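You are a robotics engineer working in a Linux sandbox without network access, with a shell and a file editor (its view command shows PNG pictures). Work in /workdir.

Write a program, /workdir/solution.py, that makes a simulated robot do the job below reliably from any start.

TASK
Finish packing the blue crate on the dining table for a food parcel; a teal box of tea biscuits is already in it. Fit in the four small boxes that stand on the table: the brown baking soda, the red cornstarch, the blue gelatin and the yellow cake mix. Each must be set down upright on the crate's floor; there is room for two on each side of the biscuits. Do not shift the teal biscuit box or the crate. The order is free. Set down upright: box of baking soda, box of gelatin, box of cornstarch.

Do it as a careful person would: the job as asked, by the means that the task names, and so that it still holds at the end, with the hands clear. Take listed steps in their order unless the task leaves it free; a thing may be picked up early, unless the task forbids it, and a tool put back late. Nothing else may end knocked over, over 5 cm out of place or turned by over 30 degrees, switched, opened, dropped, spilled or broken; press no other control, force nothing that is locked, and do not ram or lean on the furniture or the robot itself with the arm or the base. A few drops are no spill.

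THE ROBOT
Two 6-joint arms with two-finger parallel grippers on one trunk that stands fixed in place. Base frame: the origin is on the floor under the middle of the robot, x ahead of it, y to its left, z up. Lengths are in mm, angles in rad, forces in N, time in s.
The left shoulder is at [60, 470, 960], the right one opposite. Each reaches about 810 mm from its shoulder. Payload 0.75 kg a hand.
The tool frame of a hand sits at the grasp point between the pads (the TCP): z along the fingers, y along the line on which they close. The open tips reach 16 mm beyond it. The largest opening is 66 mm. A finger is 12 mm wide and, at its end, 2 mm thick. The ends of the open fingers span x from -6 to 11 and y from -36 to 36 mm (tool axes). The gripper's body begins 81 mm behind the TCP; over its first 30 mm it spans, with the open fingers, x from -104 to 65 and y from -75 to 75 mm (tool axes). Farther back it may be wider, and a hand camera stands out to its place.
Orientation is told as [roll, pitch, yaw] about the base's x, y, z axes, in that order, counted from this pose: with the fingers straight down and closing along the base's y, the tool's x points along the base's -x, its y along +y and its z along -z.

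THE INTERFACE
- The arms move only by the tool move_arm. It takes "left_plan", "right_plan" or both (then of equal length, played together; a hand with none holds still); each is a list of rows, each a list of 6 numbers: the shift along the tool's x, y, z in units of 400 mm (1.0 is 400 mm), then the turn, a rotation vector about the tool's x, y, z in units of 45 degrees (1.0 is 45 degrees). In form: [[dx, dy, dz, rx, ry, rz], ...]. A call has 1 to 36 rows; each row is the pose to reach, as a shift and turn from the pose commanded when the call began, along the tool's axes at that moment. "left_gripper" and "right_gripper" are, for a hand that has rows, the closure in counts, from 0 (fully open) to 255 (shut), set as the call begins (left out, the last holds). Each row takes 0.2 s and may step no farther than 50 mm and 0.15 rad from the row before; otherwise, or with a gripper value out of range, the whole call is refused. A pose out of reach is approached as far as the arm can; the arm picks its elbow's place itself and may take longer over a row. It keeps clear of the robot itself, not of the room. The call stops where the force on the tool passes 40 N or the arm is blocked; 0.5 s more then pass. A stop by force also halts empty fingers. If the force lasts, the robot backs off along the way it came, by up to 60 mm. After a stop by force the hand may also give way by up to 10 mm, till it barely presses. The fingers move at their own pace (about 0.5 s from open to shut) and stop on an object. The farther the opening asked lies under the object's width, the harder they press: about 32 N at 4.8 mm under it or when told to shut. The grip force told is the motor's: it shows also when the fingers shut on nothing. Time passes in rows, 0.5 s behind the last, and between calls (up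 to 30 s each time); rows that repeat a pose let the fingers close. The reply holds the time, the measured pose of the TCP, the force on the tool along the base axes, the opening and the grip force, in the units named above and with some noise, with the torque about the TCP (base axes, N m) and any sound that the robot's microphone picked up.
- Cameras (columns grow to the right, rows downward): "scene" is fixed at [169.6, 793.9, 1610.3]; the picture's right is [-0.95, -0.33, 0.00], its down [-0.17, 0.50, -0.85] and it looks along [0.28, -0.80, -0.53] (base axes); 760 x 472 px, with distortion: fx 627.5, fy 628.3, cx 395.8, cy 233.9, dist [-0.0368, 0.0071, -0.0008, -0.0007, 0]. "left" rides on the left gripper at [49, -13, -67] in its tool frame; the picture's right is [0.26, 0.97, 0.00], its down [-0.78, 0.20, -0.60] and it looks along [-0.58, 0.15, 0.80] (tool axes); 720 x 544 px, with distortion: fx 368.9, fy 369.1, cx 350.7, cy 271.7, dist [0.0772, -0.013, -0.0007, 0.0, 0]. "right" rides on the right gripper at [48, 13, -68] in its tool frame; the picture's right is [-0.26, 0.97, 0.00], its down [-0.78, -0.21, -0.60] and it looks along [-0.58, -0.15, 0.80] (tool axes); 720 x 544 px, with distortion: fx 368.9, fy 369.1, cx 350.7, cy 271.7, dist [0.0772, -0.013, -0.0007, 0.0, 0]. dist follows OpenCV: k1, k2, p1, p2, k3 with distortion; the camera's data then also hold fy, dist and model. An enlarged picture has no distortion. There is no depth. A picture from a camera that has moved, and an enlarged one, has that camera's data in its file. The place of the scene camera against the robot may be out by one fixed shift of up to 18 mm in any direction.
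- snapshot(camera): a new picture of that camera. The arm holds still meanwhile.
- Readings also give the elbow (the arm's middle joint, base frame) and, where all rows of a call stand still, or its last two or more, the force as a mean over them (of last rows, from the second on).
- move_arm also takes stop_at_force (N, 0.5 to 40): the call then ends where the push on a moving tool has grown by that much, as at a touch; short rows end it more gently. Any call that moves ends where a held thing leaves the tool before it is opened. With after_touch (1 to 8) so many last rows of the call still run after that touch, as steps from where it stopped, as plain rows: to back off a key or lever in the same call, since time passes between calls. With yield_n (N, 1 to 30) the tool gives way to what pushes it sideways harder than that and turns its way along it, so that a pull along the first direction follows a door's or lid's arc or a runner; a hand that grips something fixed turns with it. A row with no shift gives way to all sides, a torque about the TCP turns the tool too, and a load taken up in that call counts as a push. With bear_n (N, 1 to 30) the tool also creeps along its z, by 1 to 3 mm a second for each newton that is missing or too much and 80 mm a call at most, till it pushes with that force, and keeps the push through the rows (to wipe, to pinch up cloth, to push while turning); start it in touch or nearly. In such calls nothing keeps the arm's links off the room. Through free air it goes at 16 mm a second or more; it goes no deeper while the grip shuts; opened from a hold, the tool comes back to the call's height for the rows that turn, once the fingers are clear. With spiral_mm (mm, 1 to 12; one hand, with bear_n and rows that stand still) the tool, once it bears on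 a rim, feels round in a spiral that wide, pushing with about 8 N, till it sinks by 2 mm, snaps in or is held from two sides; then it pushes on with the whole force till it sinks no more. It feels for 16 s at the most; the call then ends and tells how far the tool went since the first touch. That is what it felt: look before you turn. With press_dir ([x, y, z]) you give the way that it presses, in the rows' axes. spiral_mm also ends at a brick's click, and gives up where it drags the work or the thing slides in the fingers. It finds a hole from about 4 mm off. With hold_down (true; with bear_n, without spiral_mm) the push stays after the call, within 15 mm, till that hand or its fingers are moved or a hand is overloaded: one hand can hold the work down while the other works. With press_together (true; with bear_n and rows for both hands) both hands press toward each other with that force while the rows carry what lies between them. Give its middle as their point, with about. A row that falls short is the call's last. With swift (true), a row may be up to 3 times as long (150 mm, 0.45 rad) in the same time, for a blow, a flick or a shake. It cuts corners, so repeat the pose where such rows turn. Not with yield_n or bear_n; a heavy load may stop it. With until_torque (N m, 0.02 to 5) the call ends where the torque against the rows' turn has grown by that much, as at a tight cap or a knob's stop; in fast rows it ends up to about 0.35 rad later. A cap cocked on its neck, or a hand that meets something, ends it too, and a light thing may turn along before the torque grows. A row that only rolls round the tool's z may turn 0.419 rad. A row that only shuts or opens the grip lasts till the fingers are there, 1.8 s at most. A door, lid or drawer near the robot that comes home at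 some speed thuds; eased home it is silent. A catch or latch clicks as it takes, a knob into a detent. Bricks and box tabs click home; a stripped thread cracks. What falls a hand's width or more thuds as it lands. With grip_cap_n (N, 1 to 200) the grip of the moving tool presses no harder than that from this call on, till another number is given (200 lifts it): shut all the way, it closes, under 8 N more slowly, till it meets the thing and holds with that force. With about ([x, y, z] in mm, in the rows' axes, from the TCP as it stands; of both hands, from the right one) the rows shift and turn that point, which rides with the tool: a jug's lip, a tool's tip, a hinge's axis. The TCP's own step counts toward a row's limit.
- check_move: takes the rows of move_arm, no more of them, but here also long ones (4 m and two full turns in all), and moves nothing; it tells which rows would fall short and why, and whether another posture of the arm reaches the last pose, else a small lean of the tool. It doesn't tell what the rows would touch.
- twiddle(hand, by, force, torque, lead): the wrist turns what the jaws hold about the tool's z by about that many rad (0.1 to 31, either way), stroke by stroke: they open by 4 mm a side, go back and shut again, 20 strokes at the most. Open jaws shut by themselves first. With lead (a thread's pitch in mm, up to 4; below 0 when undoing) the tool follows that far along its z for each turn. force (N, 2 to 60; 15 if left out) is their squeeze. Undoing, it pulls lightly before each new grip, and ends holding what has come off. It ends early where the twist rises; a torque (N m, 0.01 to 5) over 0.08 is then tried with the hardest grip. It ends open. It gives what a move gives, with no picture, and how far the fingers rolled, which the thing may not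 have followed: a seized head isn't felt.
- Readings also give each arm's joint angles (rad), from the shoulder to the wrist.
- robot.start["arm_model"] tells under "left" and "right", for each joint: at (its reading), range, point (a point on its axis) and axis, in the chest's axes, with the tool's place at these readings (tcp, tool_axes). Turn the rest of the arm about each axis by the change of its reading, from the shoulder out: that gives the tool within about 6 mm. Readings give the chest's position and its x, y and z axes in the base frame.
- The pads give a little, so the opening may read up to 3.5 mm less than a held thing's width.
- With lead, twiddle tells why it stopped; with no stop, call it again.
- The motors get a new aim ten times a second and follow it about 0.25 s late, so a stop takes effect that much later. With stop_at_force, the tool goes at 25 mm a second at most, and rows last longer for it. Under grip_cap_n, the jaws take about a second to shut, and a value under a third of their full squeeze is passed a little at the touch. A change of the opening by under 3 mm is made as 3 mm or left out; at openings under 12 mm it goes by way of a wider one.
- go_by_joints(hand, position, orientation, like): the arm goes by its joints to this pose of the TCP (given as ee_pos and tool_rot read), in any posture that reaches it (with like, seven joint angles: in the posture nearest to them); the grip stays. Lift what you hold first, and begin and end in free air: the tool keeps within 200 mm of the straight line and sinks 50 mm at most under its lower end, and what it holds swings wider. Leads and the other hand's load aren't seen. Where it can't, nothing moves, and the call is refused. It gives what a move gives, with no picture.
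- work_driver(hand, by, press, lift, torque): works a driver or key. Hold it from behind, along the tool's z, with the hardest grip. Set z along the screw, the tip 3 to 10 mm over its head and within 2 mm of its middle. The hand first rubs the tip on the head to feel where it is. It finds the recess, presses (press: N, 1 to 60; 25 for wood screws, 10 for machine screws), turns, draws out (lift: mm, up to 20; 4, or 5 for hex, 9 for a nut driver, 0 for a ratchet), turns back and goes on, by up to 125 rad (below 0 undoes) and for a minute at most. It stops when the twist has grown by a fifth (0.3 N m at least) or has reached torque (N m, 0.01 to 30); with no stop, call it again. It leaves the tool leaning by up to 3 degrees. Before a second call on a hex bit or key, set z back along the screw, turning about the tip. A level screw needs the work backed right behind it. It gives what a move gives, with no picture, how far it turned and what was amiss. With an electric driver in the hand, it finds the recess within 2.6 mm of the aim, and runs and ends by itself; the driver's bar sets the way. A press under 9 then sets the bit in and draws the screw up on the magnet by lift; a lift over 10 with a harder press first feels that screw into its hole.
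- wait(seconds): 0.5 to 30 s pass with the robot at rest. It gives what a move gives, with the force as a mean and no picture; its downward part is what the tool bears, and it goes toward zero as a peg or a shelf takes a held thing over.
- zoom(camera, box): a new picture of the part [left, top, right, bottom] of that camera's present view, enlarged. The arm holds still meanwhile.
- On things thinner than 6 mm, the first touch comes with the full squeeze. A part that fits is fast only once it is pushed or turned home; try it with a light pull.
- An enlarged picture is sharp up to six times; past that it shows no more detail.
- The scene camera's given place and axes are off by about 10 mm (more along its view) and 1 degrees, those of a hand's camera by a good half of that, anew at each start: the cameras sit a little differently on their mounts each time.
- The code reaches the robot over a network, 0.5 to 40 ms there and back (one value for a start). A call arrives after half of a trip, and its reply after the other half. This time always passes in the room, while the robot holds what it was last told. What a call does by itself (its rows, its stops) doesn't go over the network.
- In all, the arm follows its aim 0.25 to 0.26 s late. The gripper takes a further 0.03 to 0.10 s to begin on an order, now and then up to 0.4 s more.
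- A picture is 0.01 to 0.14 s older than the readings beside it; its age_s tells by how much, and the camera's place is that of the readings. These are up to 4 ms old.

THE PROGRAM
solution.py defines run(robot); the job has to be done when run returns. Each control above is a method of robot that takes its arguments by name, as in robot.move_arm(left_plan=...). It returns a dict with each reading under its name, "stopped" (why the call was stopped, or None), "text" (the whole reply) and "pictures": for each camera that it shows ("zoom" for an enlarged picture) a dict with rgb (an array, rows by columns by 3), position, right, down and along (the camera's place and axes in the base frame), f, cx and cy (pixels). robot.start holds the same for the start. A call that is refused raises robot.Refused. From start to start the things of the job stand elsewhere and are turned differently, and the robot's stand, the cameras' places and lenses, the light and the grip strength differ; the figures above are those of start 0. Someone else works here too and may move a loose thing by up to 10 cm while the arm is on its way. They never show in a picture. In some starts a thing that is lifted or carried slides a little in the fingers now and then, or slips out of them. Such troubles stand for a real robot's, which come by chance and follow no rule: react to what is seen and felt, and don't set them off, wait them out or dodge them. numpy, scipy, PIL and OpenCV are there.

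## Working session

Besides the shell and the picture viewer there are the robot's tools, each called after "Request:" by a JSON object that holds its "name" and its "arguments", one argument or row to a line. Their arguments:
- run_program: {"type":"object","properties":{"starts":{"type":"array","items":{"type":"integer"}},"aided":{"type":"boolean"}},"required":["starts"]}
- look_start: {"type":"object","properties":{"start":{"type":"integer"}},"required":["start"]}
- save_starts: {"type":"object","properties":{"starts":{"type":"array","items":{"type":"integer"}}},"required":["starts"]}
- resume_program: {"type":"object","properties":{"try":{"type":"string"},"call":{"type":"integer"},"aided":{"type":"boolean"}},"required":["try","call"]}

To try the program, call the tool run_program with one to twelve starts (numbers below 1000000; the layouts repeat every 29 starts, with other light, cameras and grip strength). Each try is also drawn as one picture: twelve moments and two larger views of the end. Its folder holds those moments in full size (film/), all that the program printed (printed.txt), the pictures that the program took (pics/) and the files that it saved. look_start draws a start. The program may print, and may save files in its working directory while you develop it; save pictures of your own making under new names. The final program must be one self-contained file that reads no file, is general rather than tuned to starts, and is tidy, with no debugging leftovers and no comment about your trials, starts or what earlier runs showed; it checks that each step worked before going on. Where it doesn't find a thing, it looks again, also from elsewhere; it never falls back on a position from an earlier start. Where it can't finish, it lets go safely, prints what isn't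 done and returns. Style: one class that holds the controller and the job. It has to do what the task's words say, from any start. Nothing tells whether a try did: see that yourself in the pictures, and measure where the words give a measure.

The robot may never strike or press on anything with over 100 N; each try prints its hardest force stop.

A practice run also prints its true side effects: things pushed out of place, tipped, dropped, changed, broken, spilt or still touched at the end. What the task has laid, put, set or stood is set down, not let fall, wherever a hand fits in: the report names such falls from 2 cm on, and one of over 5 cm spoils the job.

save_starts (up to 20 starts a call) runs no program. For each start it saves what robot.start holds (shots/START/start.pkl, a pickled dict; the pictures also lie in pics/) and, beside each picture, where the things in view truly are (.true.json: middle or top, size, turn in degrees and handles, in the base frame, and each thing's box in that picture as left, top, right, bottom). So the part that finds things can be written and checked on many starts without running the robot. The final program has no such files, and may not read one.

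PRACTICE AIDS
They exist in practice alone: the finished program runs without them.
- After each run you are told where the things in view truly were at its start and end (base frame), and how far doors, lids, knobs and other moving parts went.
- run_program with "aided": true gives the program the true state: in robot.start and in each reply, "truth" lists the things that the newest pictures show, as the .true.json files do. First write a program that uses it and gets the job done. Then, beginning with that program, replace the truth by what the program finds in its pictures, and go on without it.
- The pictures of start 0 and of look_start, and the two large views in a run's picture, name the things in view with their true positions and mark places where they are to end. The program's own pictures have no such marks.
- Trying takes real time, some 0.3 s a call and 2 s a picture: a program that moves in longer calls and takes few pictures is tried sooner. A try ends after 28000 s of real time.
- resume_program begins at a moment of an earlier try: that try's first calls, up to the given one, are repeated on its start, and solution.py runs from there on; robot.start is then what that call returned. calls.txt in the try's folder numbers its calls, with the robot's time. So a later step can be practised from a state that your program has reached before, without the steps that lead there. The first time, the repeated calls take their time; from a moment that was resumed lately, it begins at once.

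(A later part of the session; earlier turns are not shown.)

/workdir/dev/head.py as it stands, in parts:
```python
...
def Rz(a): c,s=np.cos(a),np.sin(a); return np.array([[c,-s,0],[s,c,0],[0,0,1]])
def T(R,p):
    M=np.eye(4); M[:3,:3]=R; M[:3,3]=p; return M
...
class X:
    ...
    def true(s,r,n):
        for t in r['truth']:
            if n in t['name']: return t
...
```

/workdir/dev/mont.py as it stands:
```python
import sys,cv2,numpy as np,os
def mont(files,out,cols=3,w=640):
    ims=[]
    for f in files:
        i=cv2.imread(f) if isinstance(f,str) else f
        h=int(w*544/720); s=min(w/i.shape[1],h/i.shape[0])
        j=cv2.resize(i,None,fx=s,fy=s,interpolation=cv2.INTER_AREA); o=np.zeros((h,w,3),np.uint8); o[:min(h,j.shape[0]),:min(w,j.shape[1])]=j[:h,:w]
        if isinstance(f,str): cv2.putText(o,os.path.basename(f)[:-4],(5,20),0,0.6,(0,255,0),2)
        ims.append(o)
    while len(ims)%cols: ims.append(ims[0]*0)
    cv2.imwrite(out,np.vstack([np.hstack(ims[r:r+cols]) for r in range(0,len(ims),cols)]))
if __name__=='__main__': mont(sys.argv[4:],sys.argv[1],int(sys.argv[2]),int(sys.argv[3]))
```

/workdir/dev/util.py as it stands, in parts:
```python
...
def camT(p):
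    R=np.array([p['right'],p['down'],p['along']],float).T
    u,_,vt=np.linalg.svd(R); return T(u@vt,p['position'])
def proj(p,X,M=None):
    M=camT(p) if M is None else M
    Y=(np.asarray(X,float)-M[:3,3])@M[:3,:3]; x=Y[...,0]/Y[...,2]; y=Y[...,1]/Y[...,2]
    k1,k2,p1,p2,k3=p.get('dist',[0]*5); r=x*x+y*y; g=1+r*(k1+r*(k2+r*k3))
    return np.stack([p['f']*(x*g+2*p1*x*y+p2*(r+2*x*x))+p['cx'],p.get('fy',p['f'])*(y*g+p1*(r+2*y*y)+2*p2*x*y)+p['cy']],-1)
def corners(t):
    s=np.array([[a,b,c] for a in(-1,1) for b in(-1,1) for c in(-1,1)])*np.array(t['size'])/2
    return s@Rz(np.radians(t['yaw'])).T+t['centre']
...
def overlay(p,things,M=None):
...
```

View /workdir/pics/a.png

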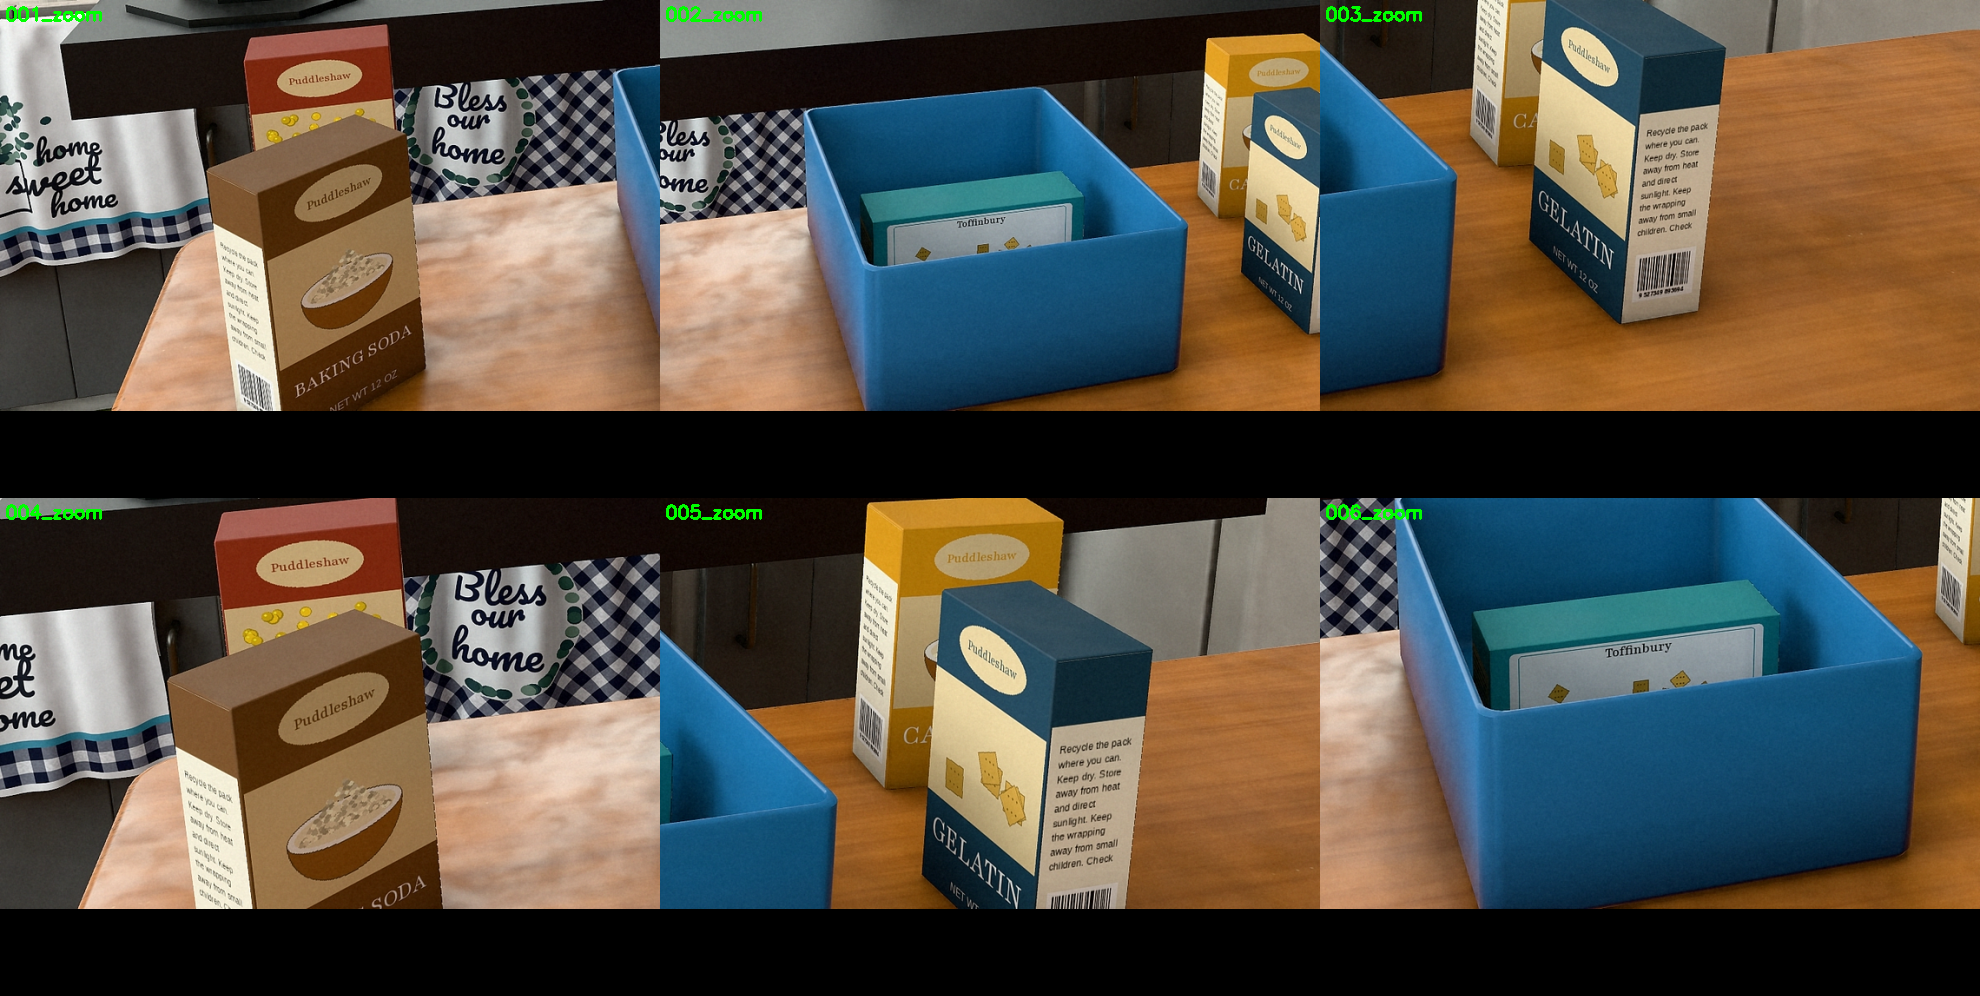

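```bash
cd /workdir/runs/004_start8/pics; python3 /workdir/dev/mont.py /workdir/pics/a.png 3 640 008_zoom.png 011_zoom.png 019_zoom.png 055_left.png 058_left.png 060_left.png 025_right.png 030_right.png 034_zoom.png; sed "s/'size': \[85.0, 45.0, 140.0\], //; s/{'name': 'box of //" ../printed.txt | sed -n 76,83p | cut -c1-150
```

```text
left [461.6 193.9 935. ] err [ -3.4   2.6 -23.1] [1.1 2.6 0.1]  F [-0.1, 0.5, -14.4] w 42.7 19.8 []
cake mix', 'centre': [455.0, 179.0, 853.0], 'yaw': 83.0, 'tilt': 7, 'foot_top_z': [778.0, 928.0]}
left [421.6 193.9 985. ] err [  2.4  -0.2 -14.9] [0.7 1.5 0.2]  F [19.1, -9.9, -4.7] w 42.7 19.1 []
cake mix', 'centre': [422.0, 175.0, 911.0], 'yaw': 83.0, 'tilt': 7, 'foot_top_z': [836.0, 986.0]}
cake mix', 'centre': [419.0, 176.0, 914.0], 'yaw': 83.0, 'tilt': 7, 'foot_top_z': [839.0, 989.0]}
left [461.6 193.9 905. ] err [-5.5  1.2 -0.1] [-0.   0.8 -0.2]  F [-14.7, 7.3, -2.1] w 42.7 19.3 []
cake mix', 'centre': [455.0, 176.0, 846.0], 'yaw': 82.0, 'tilt': 7, 'foot_top_z': [771.0, 921.0]}
left [461.6 193.9 900. ] err [-3.9  0.4  1.2] [-0.2  0.5 -0.1]  F [-9.2, 4.1, 0.8] w 42.7 19.3 []
```

View /workdir/pics/a.png

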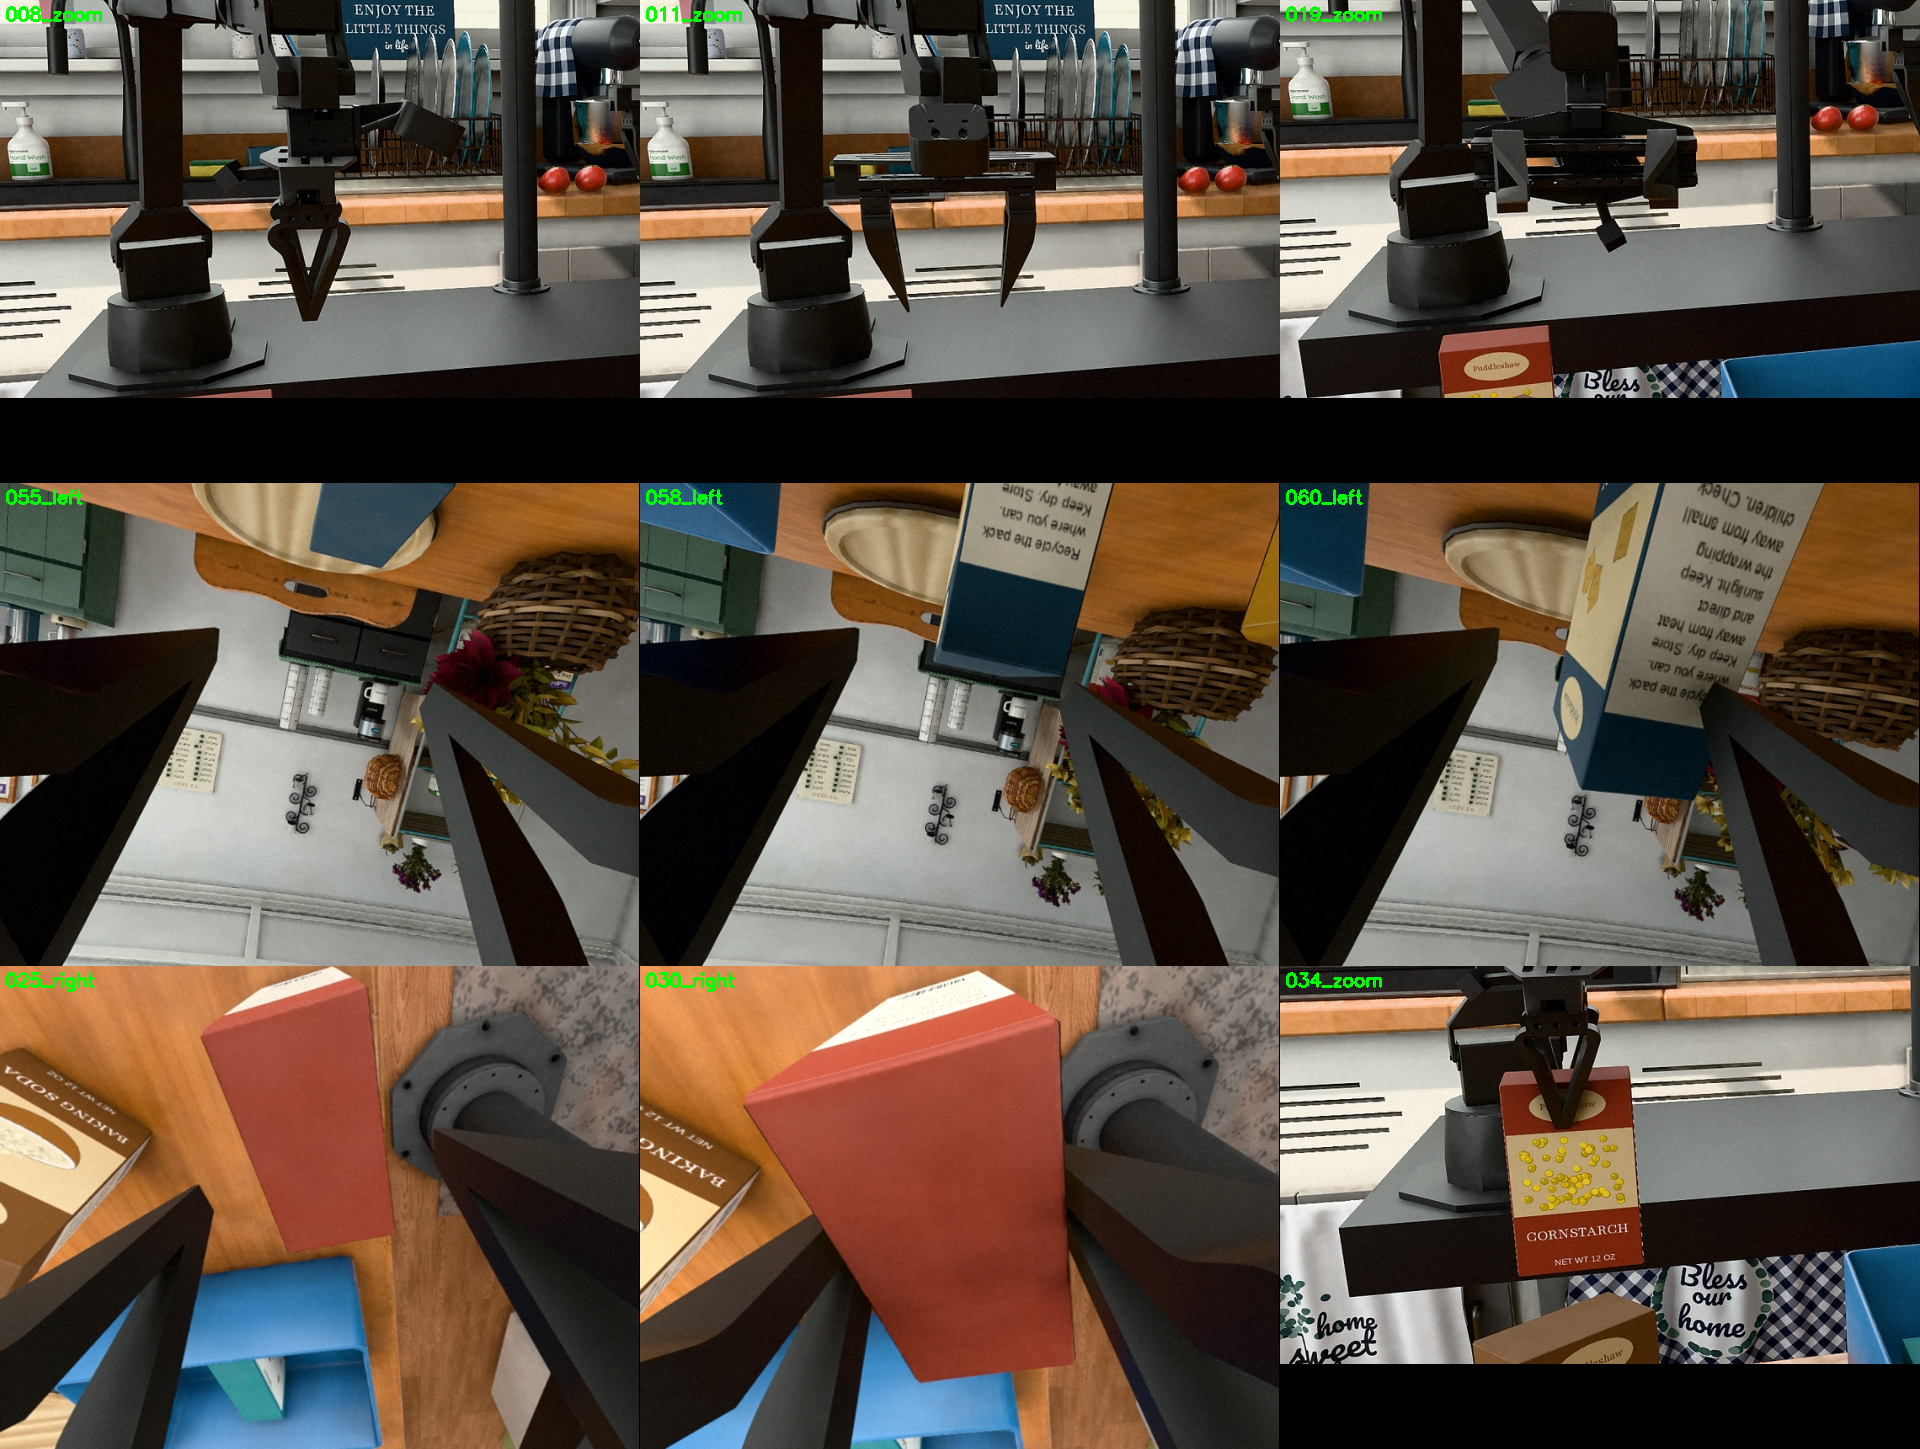

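```bash
cd /workdir; cat > dev/fitbb.py <<'EOF'
from util import *
from scipy.optimize import least_squares
def dT(d): return T(Rot.from_rotvec(d[3:]).as_matrix(),d[:3])
out={}
for s in range(40):
    d=pickle.load(open(f'/workdir/shots/{s}/start.pkl','rb'))
    for c in ['scene']:
        p=d['pictures'][c]; th=json.load(open(f'/workdir/shots/{s}/pics/000_{c}.true.json'))['things']
        H,W=p['rgb'].shape[:2]
        def res(x):
            M=camT(p)@dT(x); r=[]
            for t in th:
                u=proj(p,corners(t),M); b=np.r_[u.min(0),u.max(0)]; o=np.array(t['box'])
                ok=(o>1)&(o<np.array([W,H,W,H])-2)
                r+=list((b-o)[ok])
            return np.r_[r,x[:3]/50,x[3:]/0.1]
        r=least_squares(res,np.zeros(6),loss='soft_l1',x_scale=[1,1,1,.001,.001,.001])
        out[s]=camT(p)@dT(r.x)
        print(s,(out[s][:3,3]-p['position']).round(1),np.degrees(r.x[3:]).round(2),np.abs(r.fun[:-6]).max().round(2),r.fun[:-6].std().round(2))
pickle.dump(out,open('/workdir/dev/scenecams.pkl','wb'))
EOF
cd dev; python3 fitbb.py | head -14
```

```text
0 [ 0.3 10.9 10. ] [-0.29 -0.12  0.34] 27.67 5.61
1 [11.6 -0.2 -7.2] [0.03 0.48 0.62] 22.23 4.49
2 [  0.9 -16.3  15.2] [-0.68  0.13 -0.25] 27.29 5.68
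3 [  2.   -9.7 -14.6] [-0.11  0.98 -0.04] 30.21 6.07
4 [ -6.1 -20.5  -3. ] [-0.84 -0.04  0.32] 32.6 6.59
5 [-4.5  2.4 23.4] [-0.63  1.25 -1.18] 23.13 5.01
6 [-12.6  -2.3   4.2] [-1.25  0.24  0.28] 23.83 4.79
7 [-1.1  9.9  6.7] [ 0.64 -1.54 -1.6 ] 55.69 13.1
8 [17.9 12.6 -9.8] [-1.05 -0.3  -0.01] 57.13 13.16
9 [19.7  6.2 -4. ] [-0.58 -0.24 -0.56] 31.85 6.39
10 [13.1  0.6 10. ] [-0.84 -0.67 -0.29] 10.25 2.31
11 [-5.7 -6.5  4.8] [ 0.03  0.76 -0.06] 27.36 5.77
12 [ 8.2 13.4 25.4] [-0.51 -0.02  0.77] 18.94 4.16
13 [-8.4 -4.9  0.5] [0.76 0.28 0.22] 51.56 12.44
```

```bash
cd /workdir/dev; sed -i "s/            for t in th:/            for t in th:\n                if 'tea' in t['name']: continue/" fitbb.py; python3 fitbb.py | head -8; python3 -c "
from util import *
C=pickle.load(open('scenecams.pkl','rb'))
ims=[]
for s in (7,8,22):
    d=pickle.load(open(f'/workdir/shots/{s}/start.pkl','rb'));th=json.load(open(f'/workdir/shots/{s}/pics/000_scene.true.json'))['things']
    ims.append(overlay(d['pictures']['scene'],th,C[s])[150:])
    for t in th:
        u=proj(d['pictures']['scene'],corners(t),C[s]); print(t['name'],np.r_[u.min(0),u.max(0)],t['box'])
cv2.imwrite('../pics/a.png',np.vstack(ims))
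"
```

```text
0 [-0.4  9.8  7.9] [-0.24 -0.17  0.38] 3.58 1.04
1 [ 9.9  0.3 -7.2] [0.01 0.58 0.53] 1.18 0.49
2 [ -0.1 -16.2  13.5] [-0.62  0.18 -0.32] 7.59 1.94
3 [  1.8  -9.6 -15.2] [-0.08  0.98 -0.03] 2.76 0.73
4 [ -6.6 -21.8  -4.6] [-0.81 -0.08  0.34] 2.06 0.78
5 [-5.7  3.2 19.4] [-0.51  1.3  -1.21] 7.59 2.14
6 [-12.7  -1.1   2.1] [-1.21  0.25  0.29] 0.94 0.44
7 [-2.3  8.3  5.2] [ 0.68 -1.59 -1.54] 31.78 7.39
box of baking soda [141.93 249.42 194.87 362.42] [142, 250, 189, 363]
recycling crate [180.9  274.76 409.23 452.08] [182, 275, 408, 449]
box of gelatin [251.35 350.46 328.39 512.27] [251, 351, 328, 484]
box of cornstarch [280.08 224.74 339.55 318.78] [280, 225, 340, 287]
box of cake mix [401.29 346.99 489.05 486.76] [402, 347, 490, 484]
box of tea biscuits [262.05 309.29 325.52 415.27] [263, 309, 320, 359]
box of baking soda [103.54 329.47 217.18 501.88] [104, 330, 217, 483]
recycling crate [312.45 293.83 540.61 494.04] [314, 295, 540, 484]
box of gelatin [568.46 294.79 653.65 439.99] [569, 295, 654, 439]
box of cornstarch [123.43 283.04 207.   407.57] [123, 284, 201, 350]
box of cake mix [544.35 263.16 622.64 372.23] [544, 263, 623, 372]
box of tea biscuits [345.73 343.61 477.78 429.33] [347, 344, 479, 400]
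box of baking soda [294.24 361.52 400.88 540.37] [294, 362, 402, 483]
recycling crate [341.29 259.78 571.98 428.23] [343, 261, 569, 425]
box of gelatin [543.62 242.49 614.99 346.31] [546, 243, 615, 347]
box of cornstarch [209.15 278.67 292.31 408.43] [208, 279, 291, 408]
box of cake mix [468.97 232.17 526.42 318.94] [470, 232, 526, 290]
box of tea biscuits [402.04 296.5  497.53 381.93] [412, 297, 497, 350]
```

View /workdir/pics/a.png

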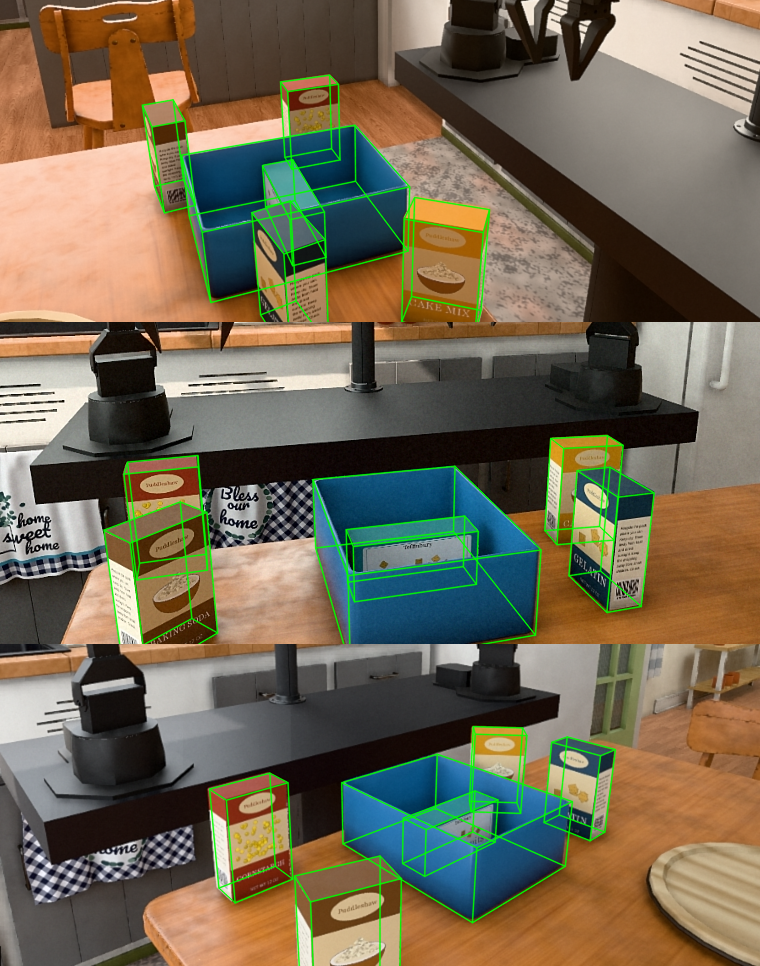

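```bash
cd /workdir/dev; cat > rect.py <<'EOF'
from util import *
C=pickle.load(open('scenecams.pkl','rb'))
acc={}
def occl(P,cam,th,me):
    o=np.zeros(P.shape[:-1],bool)
    for t in th:
        if t is me: continue
        R=Rz(np.radians(t['yaw'])); a=(P-t['centre'])@R; b=(cam-t['centre'])@R; h=np.array(t['size'])/2+2
        if 'crate' in t['name'] and 'tea' in me['name']:
            d=b-a; k=(50-a[...,2])/d[...,2]; q=a+k[...,None]*d; o|=(np.abs(q[...,0])>124)|(np.abs(q[...,1])>94); continue
        d=b-a; t1=(-h-a)/d; t2=(h-a)/d; lo=np.minimum(t1,t2).max(-1); hi=np.maximum(t1,t2).min(-1)
        o|=(lo<hi)&(hi>0)
    return o
for s in range(40):
    d=pickle.load(open(f'/workdir/shots/{s}/start.pkl','rb'));th=json.load(open(f'/workdir/shots/{s}/pics/000_scene.true.json'))['things']
    p=d['pictures']['scene']
    for t in th:
        if 'crate' in t['name']: continue
        R=Rz(np.radians(t['yaw'])); h=np.array(t['size'])/2
        for fn,ax,sg in (('+y',1,1),('-y',1,-1),('+x',0,1),('-x',0,-1),('top',2,1)):
            n=np.zeros(3); n[ax]=sg
            if ax<2: v=np.array([0,0,-1.]); u=np.cross(-v,n)
            else: u=np.array([1.,0,0]); v=np.array([0,-1.,0])
            a,b=np.meshgrid(np.arange(-abs(u@h)+.25,abs(u@h),.5),np.arange(-abs(v@h)+.25,abs(v@h),.5))
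            P=(a[...,None]*u+b[...,None]*v+n*h)@R.T+t['centre']
            view=C[s][:3,3]-t['centre']; dist=np.linalg.norm(view); cs=view@R@n/dist
            if cs<0.25: continue
            uv=proj(p,P,C[s]).astype(np.float32)
            im=cv2.remap(p['rgb'].astype(np.float32),uv[...,0],uv[...,1],cv2.INTER_LINEAR,borderValue=(np.nan,)*3)
            im[occl(P,C[s][:3,3],th,t)]=np.nan
            acc.setdefault((t['name'],fn),[]).append((cs*p['f']/dist,s,im))
pickle.dump(acc,open('faces.pkl','wb'))
rows=[]
for n in ['baking soda','cornstarch','gelatin','cake mix','tea biscuits']:
    r=[]
    for fn in ['+y','-y','+x','-x','top']:
        L=sorted(acc.get(('box of '+n,fn),[]),key=lambda a:-a[0])[:6]
        if not L: continue
        m=np.nan_to_num(np.nanmedian([l[2] for l in L],0)); o=np.zeros((285,m.shape[1]+6,3)); o[:m.shape[0],:m.shape[1]]=m; r.append(o)
    r=np.hstack(r); o=np.zeros((285,1130,3)); o[:,:r.shape[1]]=r[:,:1130]; rows.append(o)
im=np.vstack([np.hstack([rows[0][:,:730],rows[1][:,:730]]),np.hstack([rows[2][:,:730],rows[3][:,:730]]),np.hstack([rows[4],np.zeros((285,330,3))])])
cv2.imwrite('../pics/a.png',im[:,:,::-1].astype(np.uint8))
EOF
python3 rect.py 2>/dev/null
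```

```text
(no output)
```

View /workdir/pics/a.png

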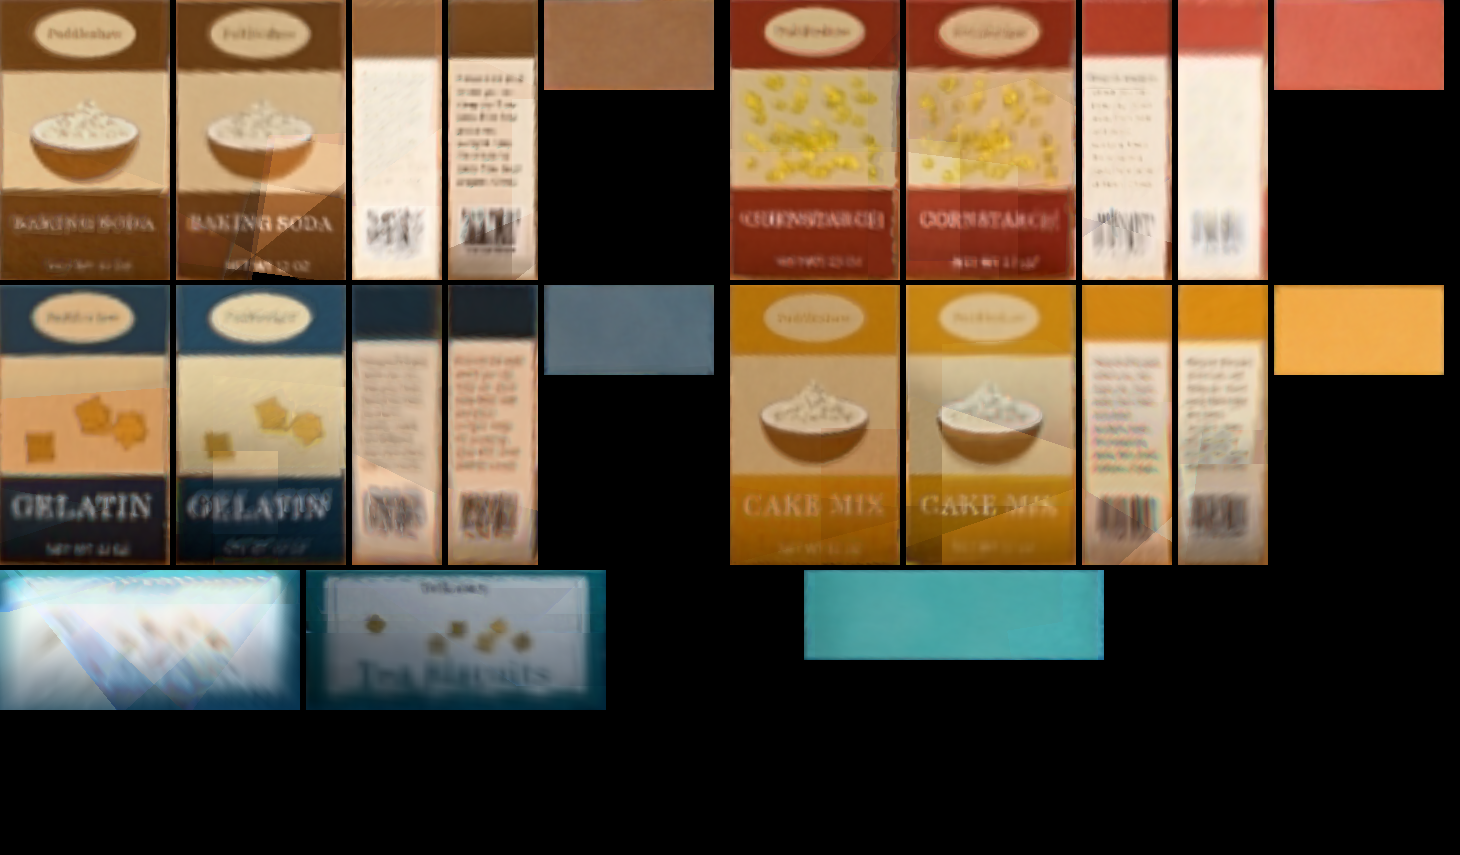

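```bash
cd /workdir/dev; cat > stats.py <<'EOF'
from util import *
acc=pickle.load(open('faces.pkl','rb')); C=pickle.load(open('scenecams.pkl','rb'))
S={}
def add(k,s,r):
    r=r.reshape(-1,3); 
    if np.isnan(r[:,0]).mean()<0.3: S.setdefault(k,[]).append(np.r_[np.nanmedian(r,0),s])
for (n,fn),L in acc.items():
    n=n[7:]
    for q,s,im in L:
        if fn=='top': add(n+' top',s,im[20:-20,20:-20])
        elif 'tea' in n: add('label',s,im[25:45,60:240]) if 'y' in fn else add('tea side',s,im[10:30,20:70])
        elif 'y' in fn: add(n,s,np.r_[im[10:60,8:24].reshape(-1,3),im[10:60,146:162].reshape(-1,3)]); add('cream',s,im[76:90,10:160]) if 'corn' not in n else 0
        else: add(n,s,im[12:45,15:75]); add('white',s,im[62:70,15:75])
rng=np.random.default_rng(0)
for s in range(40):
    d=pickle.load(open(f'/workdir/shots/{s}/start.pkl','rb'));th=json.load(open(f'/workdir/shots/{s}/pics/000_scene.true.json'))['things']
    p=d['pictures']['scene']; c=[t for t in th if 'crate' in t['name']][0]
    def mask(t):
        m=np.zeros(p['rgb'].shape[:2],np.uint8); cv2.fillConvexPoly(m,cv2.convexHull(proj(p,corners(t),C[s]).astype(np.int32)),1); return m
    oth=cv2.dilate(sum(mask(t) for t in th if t is not c),np.ones((7,7)))>0
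    m=(cv2.erode(mask(c),np.ones((9,9)))>0)&~oth; px=p['rgb'][m]
    for v in px[rng.integers(len(px),size=15)]: S.setdefault('crate',[]).append(np.r_[v,s])
    m=(mask(dict(centre=np.array(c['centre'])+[10,0,-50],size=[240,560,0],yaw=0))>0)&~oth&~(cv2.dilate(mask(c),np.ones((5,5)))>0); px=p['rgb'][m]
    for v in px[rng.integers(len(px),size=15)]: S.setdefault('table',[]).append(np.r_[v,s])
S={k:np.array(v) for k,v in S.items()}
pickle.dump(S,open('cols.pkl','wb'))
im=np.full((900,1800,3),255,np.uint8)
for j,(k,v) in enumerate(S.items()):
    l=np.log(v[:,:3]+20); u=l[:,0]-l[:,1]; w=l[:,2]-l[:,1]; b=l[:,1]
    print(f'{k:18s}',len(v),'R/G',np.percentile(u,[2,50,98]),'B/G',np.percentile(w,[2,50,98]),'G',np.percentile(v[:,1],[2,50,98]))
    for a,bb,cc,col in zip(u,w,b,v):
        for o,(X,Y) in enumerate([(a,bb),(a-bb,(cc-4.6))]):
            pt=(int(450+900*o+X*(280 if o==0 else 200)),int(450-Y*280))
            if k in('table','crate','label'): cv2.drawMarker(im,pt,tuple(float(z) for z in col[2::-1]),cv2.MARKER_CROSS,6)
            else: cv2.circle(im,pt,4,tuple(float(z) for z in col[2::-1]),-1); cv2.circle(im,pt,4,(0,0,0),1) if 'top' in k else 0
cv2.imwrite('../pics/a.png',im)
EOF
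python3 stats.py 2>/dev/null
```

```text
baking soda        54 R/G [0.31 0.41 0.56] B/G [-0.93 -0.52 -0.31] G [ 36.8   81.06 161.25]
cream              102 R/G [0.   0.12 0.27] B/G [-0.42 -0.22 -0.07] G [110.61 206.08 254.49]
white              77 R/G [-0.01  0.07  0.23] B/G [-0.24 -0.1  -0.01] G [114.29 220.95 254.78]
baking soda top    40 R/G [0.15 0.27 0.34] B/G [-0.39 -0.25 -0.11] G [ 92.72 124.05 200.71]
gelatin            56 R/G [-0.48 -0.26  0.07] B/G [-0.02  0.14  0.23] G [ 19.91  78.16 143.96]
gelatin top        39 R/G [-0.29 -0.21 -0.1 ] B/G [0.05 0.1  0.17] G [ 78.98 105.22 157.4 ]
cornstarch         54 R/G [0.54 0.83 0.99] B/G [-0.71 -0.38 -0.13] G [ 19.09  65.13 129.07]
cornstarch top     40 R/G [0.26 0.56 0.7 ] B/G [-0.26 -0.13 -0.02] G [ 76.8 112.  164.4]
cake mix           53 R/G [0.18 0.34 0.48] B/G [-1.71 -1.19 -0.3 ] G [ 84.09 140.28 209.64]
cake mix top       39 R/G [0.19 0.31 0.38] B/G [-0.99 -0.67 -0.25] G [113.96 170.88 203.37]
label              12 R/G [-0.1  -0.05  0.03] B/G [-0.05  0.02  0.09] G [143.17 165.65 250.54]
tea biscuits top   37 R/G [-0.84 -0.72 -0.48] B/G [-0.01  0.02  0.09] G [134.83 171.11 226.64]
crate              600 R/G [-1.27 -0.78 -0.3 ] B/G [-3.46  0.33  0.44] G [ 41.96  88.5  187.02]
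table              600 R/G [-4.63  0.42  0.52] B/G [-0.97 -0.55 -0.08] G [ 63.98 125.   201.  ]
```

View /workdir/pics/a.png

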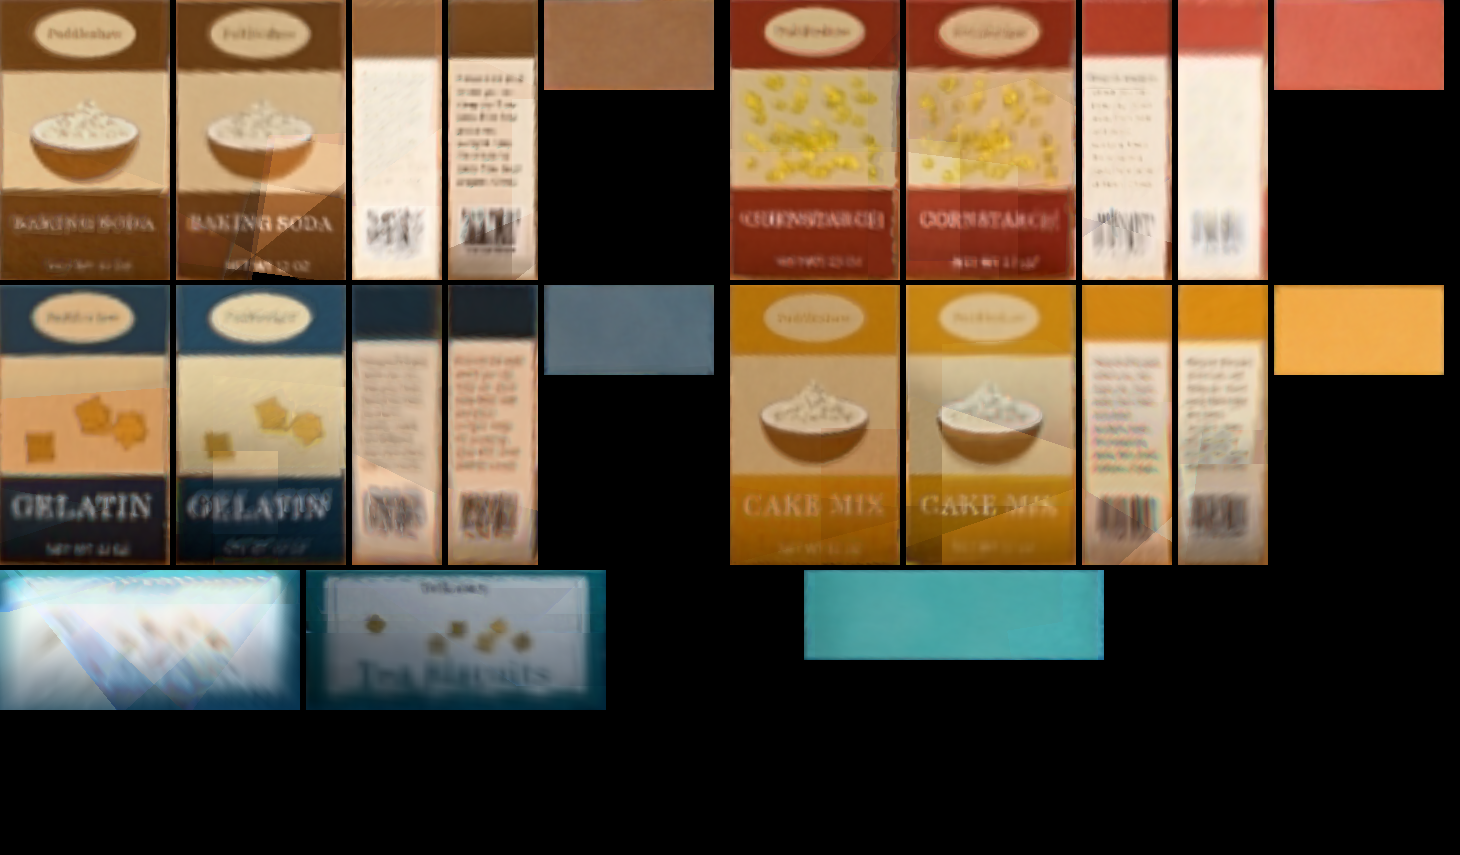

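```bash
cd /workdir/dev; python3 -c "
from util import *
S=pickle.load(open('cols.pkl','rb'))
for k,v in S.items():
    h=cv2.cvtColor((v[None,:,:3]/255).astype(np.float32),cv2.COLOR_RGB2HSV)[0]
    hh=(h[:,0]+60)%360-60
    q=[1,5,50,95,99]
    print(f'{k:18s} H',np.percentile(hh,q).round(0),'S',np.percentile(h[:,1],q),'V',np.percentile(h[:,2],q))
"; python3 -c "
from util import *
L=pickle.load(open('../runs/004_start8/log.pkl','rb'))
a=L[5][1]['pictures']['zoom']['rgb']; b=L[1][1]['pictures']['zoom']['rgb']
f=lambda i:cv2.resize(i[:,:,::-1],None,fx=4,fy=4,interpolation=cv2.INTER_CUBIC)
R=[l for l in L if l[0]=='right']
im=np.hstack([f(a[190:310,140:280]),f(a[120:240,600:740]),f(a[350:470,620:760])])
r=np.hstack([R[0][1]['pictures']['right']['rgb'][:,:,::-1],R[1][1]['pictures']['right']['rgb'][:,:,::-1],np.zeros((544,240,3),np.uint8)])
cv2.imwrite('../pics/a.png',np.vstack([im,r]))
"
```

```text
baking soda        H [24. 24. 28. 30. 31.] S [0.49 0.56 0.68 0.94 0.95] V [0.27 0.29 0.51 0.87 0.92]
cream              H [28. 30. 37. 51. 60.] S [0.07 0.14 0.31 0.52 0.58] V [0.57 0.6  0.92 1.   1.  ]
white              H [  8.  21.  33.  66. 130.] S [0.01 0.02 0.17 0.37 0.43] V [0.49 0.6  0.96 1.   1.  ]
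baking soda top    H [21. 21. 25. 28. 29.] S [0.17 0.3  0.45 0.56 0.6 ] V [0.5  0.51 0.67 0.84 0.97]
gelatin            H [ 18. 182. 204. 219. 243.] S [0.12 0.18 0.4  0.6  0.69] V [0.08 0.1  0.38 0.63 0.7 ]
gelatin top        H [199. 199. 203. 208. 211.] S [0.15 0.19 0.31 0.41 0.42] V [0.34 0.37 0.46 0.65 0.7 ]
cornstarch         H [ 6.  8. 12. 15. 15.] S [0.43 0.59 0.8  0.93 0.95] V [0.32 0.37 0.67 0.97 1.  ]
cornstarch top     H [ 1.  3.  9. 11. 15.] S [0.28 0.42 0.55 0.66 0.69] V [0.64 0.65 0.82 1.   1.  ]
cake mix           H [31. 32. 36. 40. 42.] S [0.4  0.47 0.85 0.98 0.99] V [0.54 0.58 0.86 1.   1.  ]
cake mix top       H [21. 30. 34. 38. 39.] S [0.34 0.46 0.67 0.79 0.81] V [0.41 0.84 0.94 1.   1.  ]
label              H [ 24.  49. 202. 216. 220.] S [0.05 0.05 0.1  0.16 0.19] V [0.6  0.6  0.69 1.   1.  ]
tea biscuits top   H [178. 178. 182. 190. 191.] S [0.42 0.43 0.59 0.66 0.67] V [0.54 0.56 0.68 0.89 0.94]
crate              H [201. 202. 205. 209. 212.] S [0.42 0.51 0.78 0.96 1.  ] V [0.22 0.29 0.52 0.93 1.  ]
table              H [12. 21. 26. 30. 31.] S [0.05 0.33 0.69 0.85 0.9 ] V [0.36 0.51 0.79 0.99 1.  ]
```

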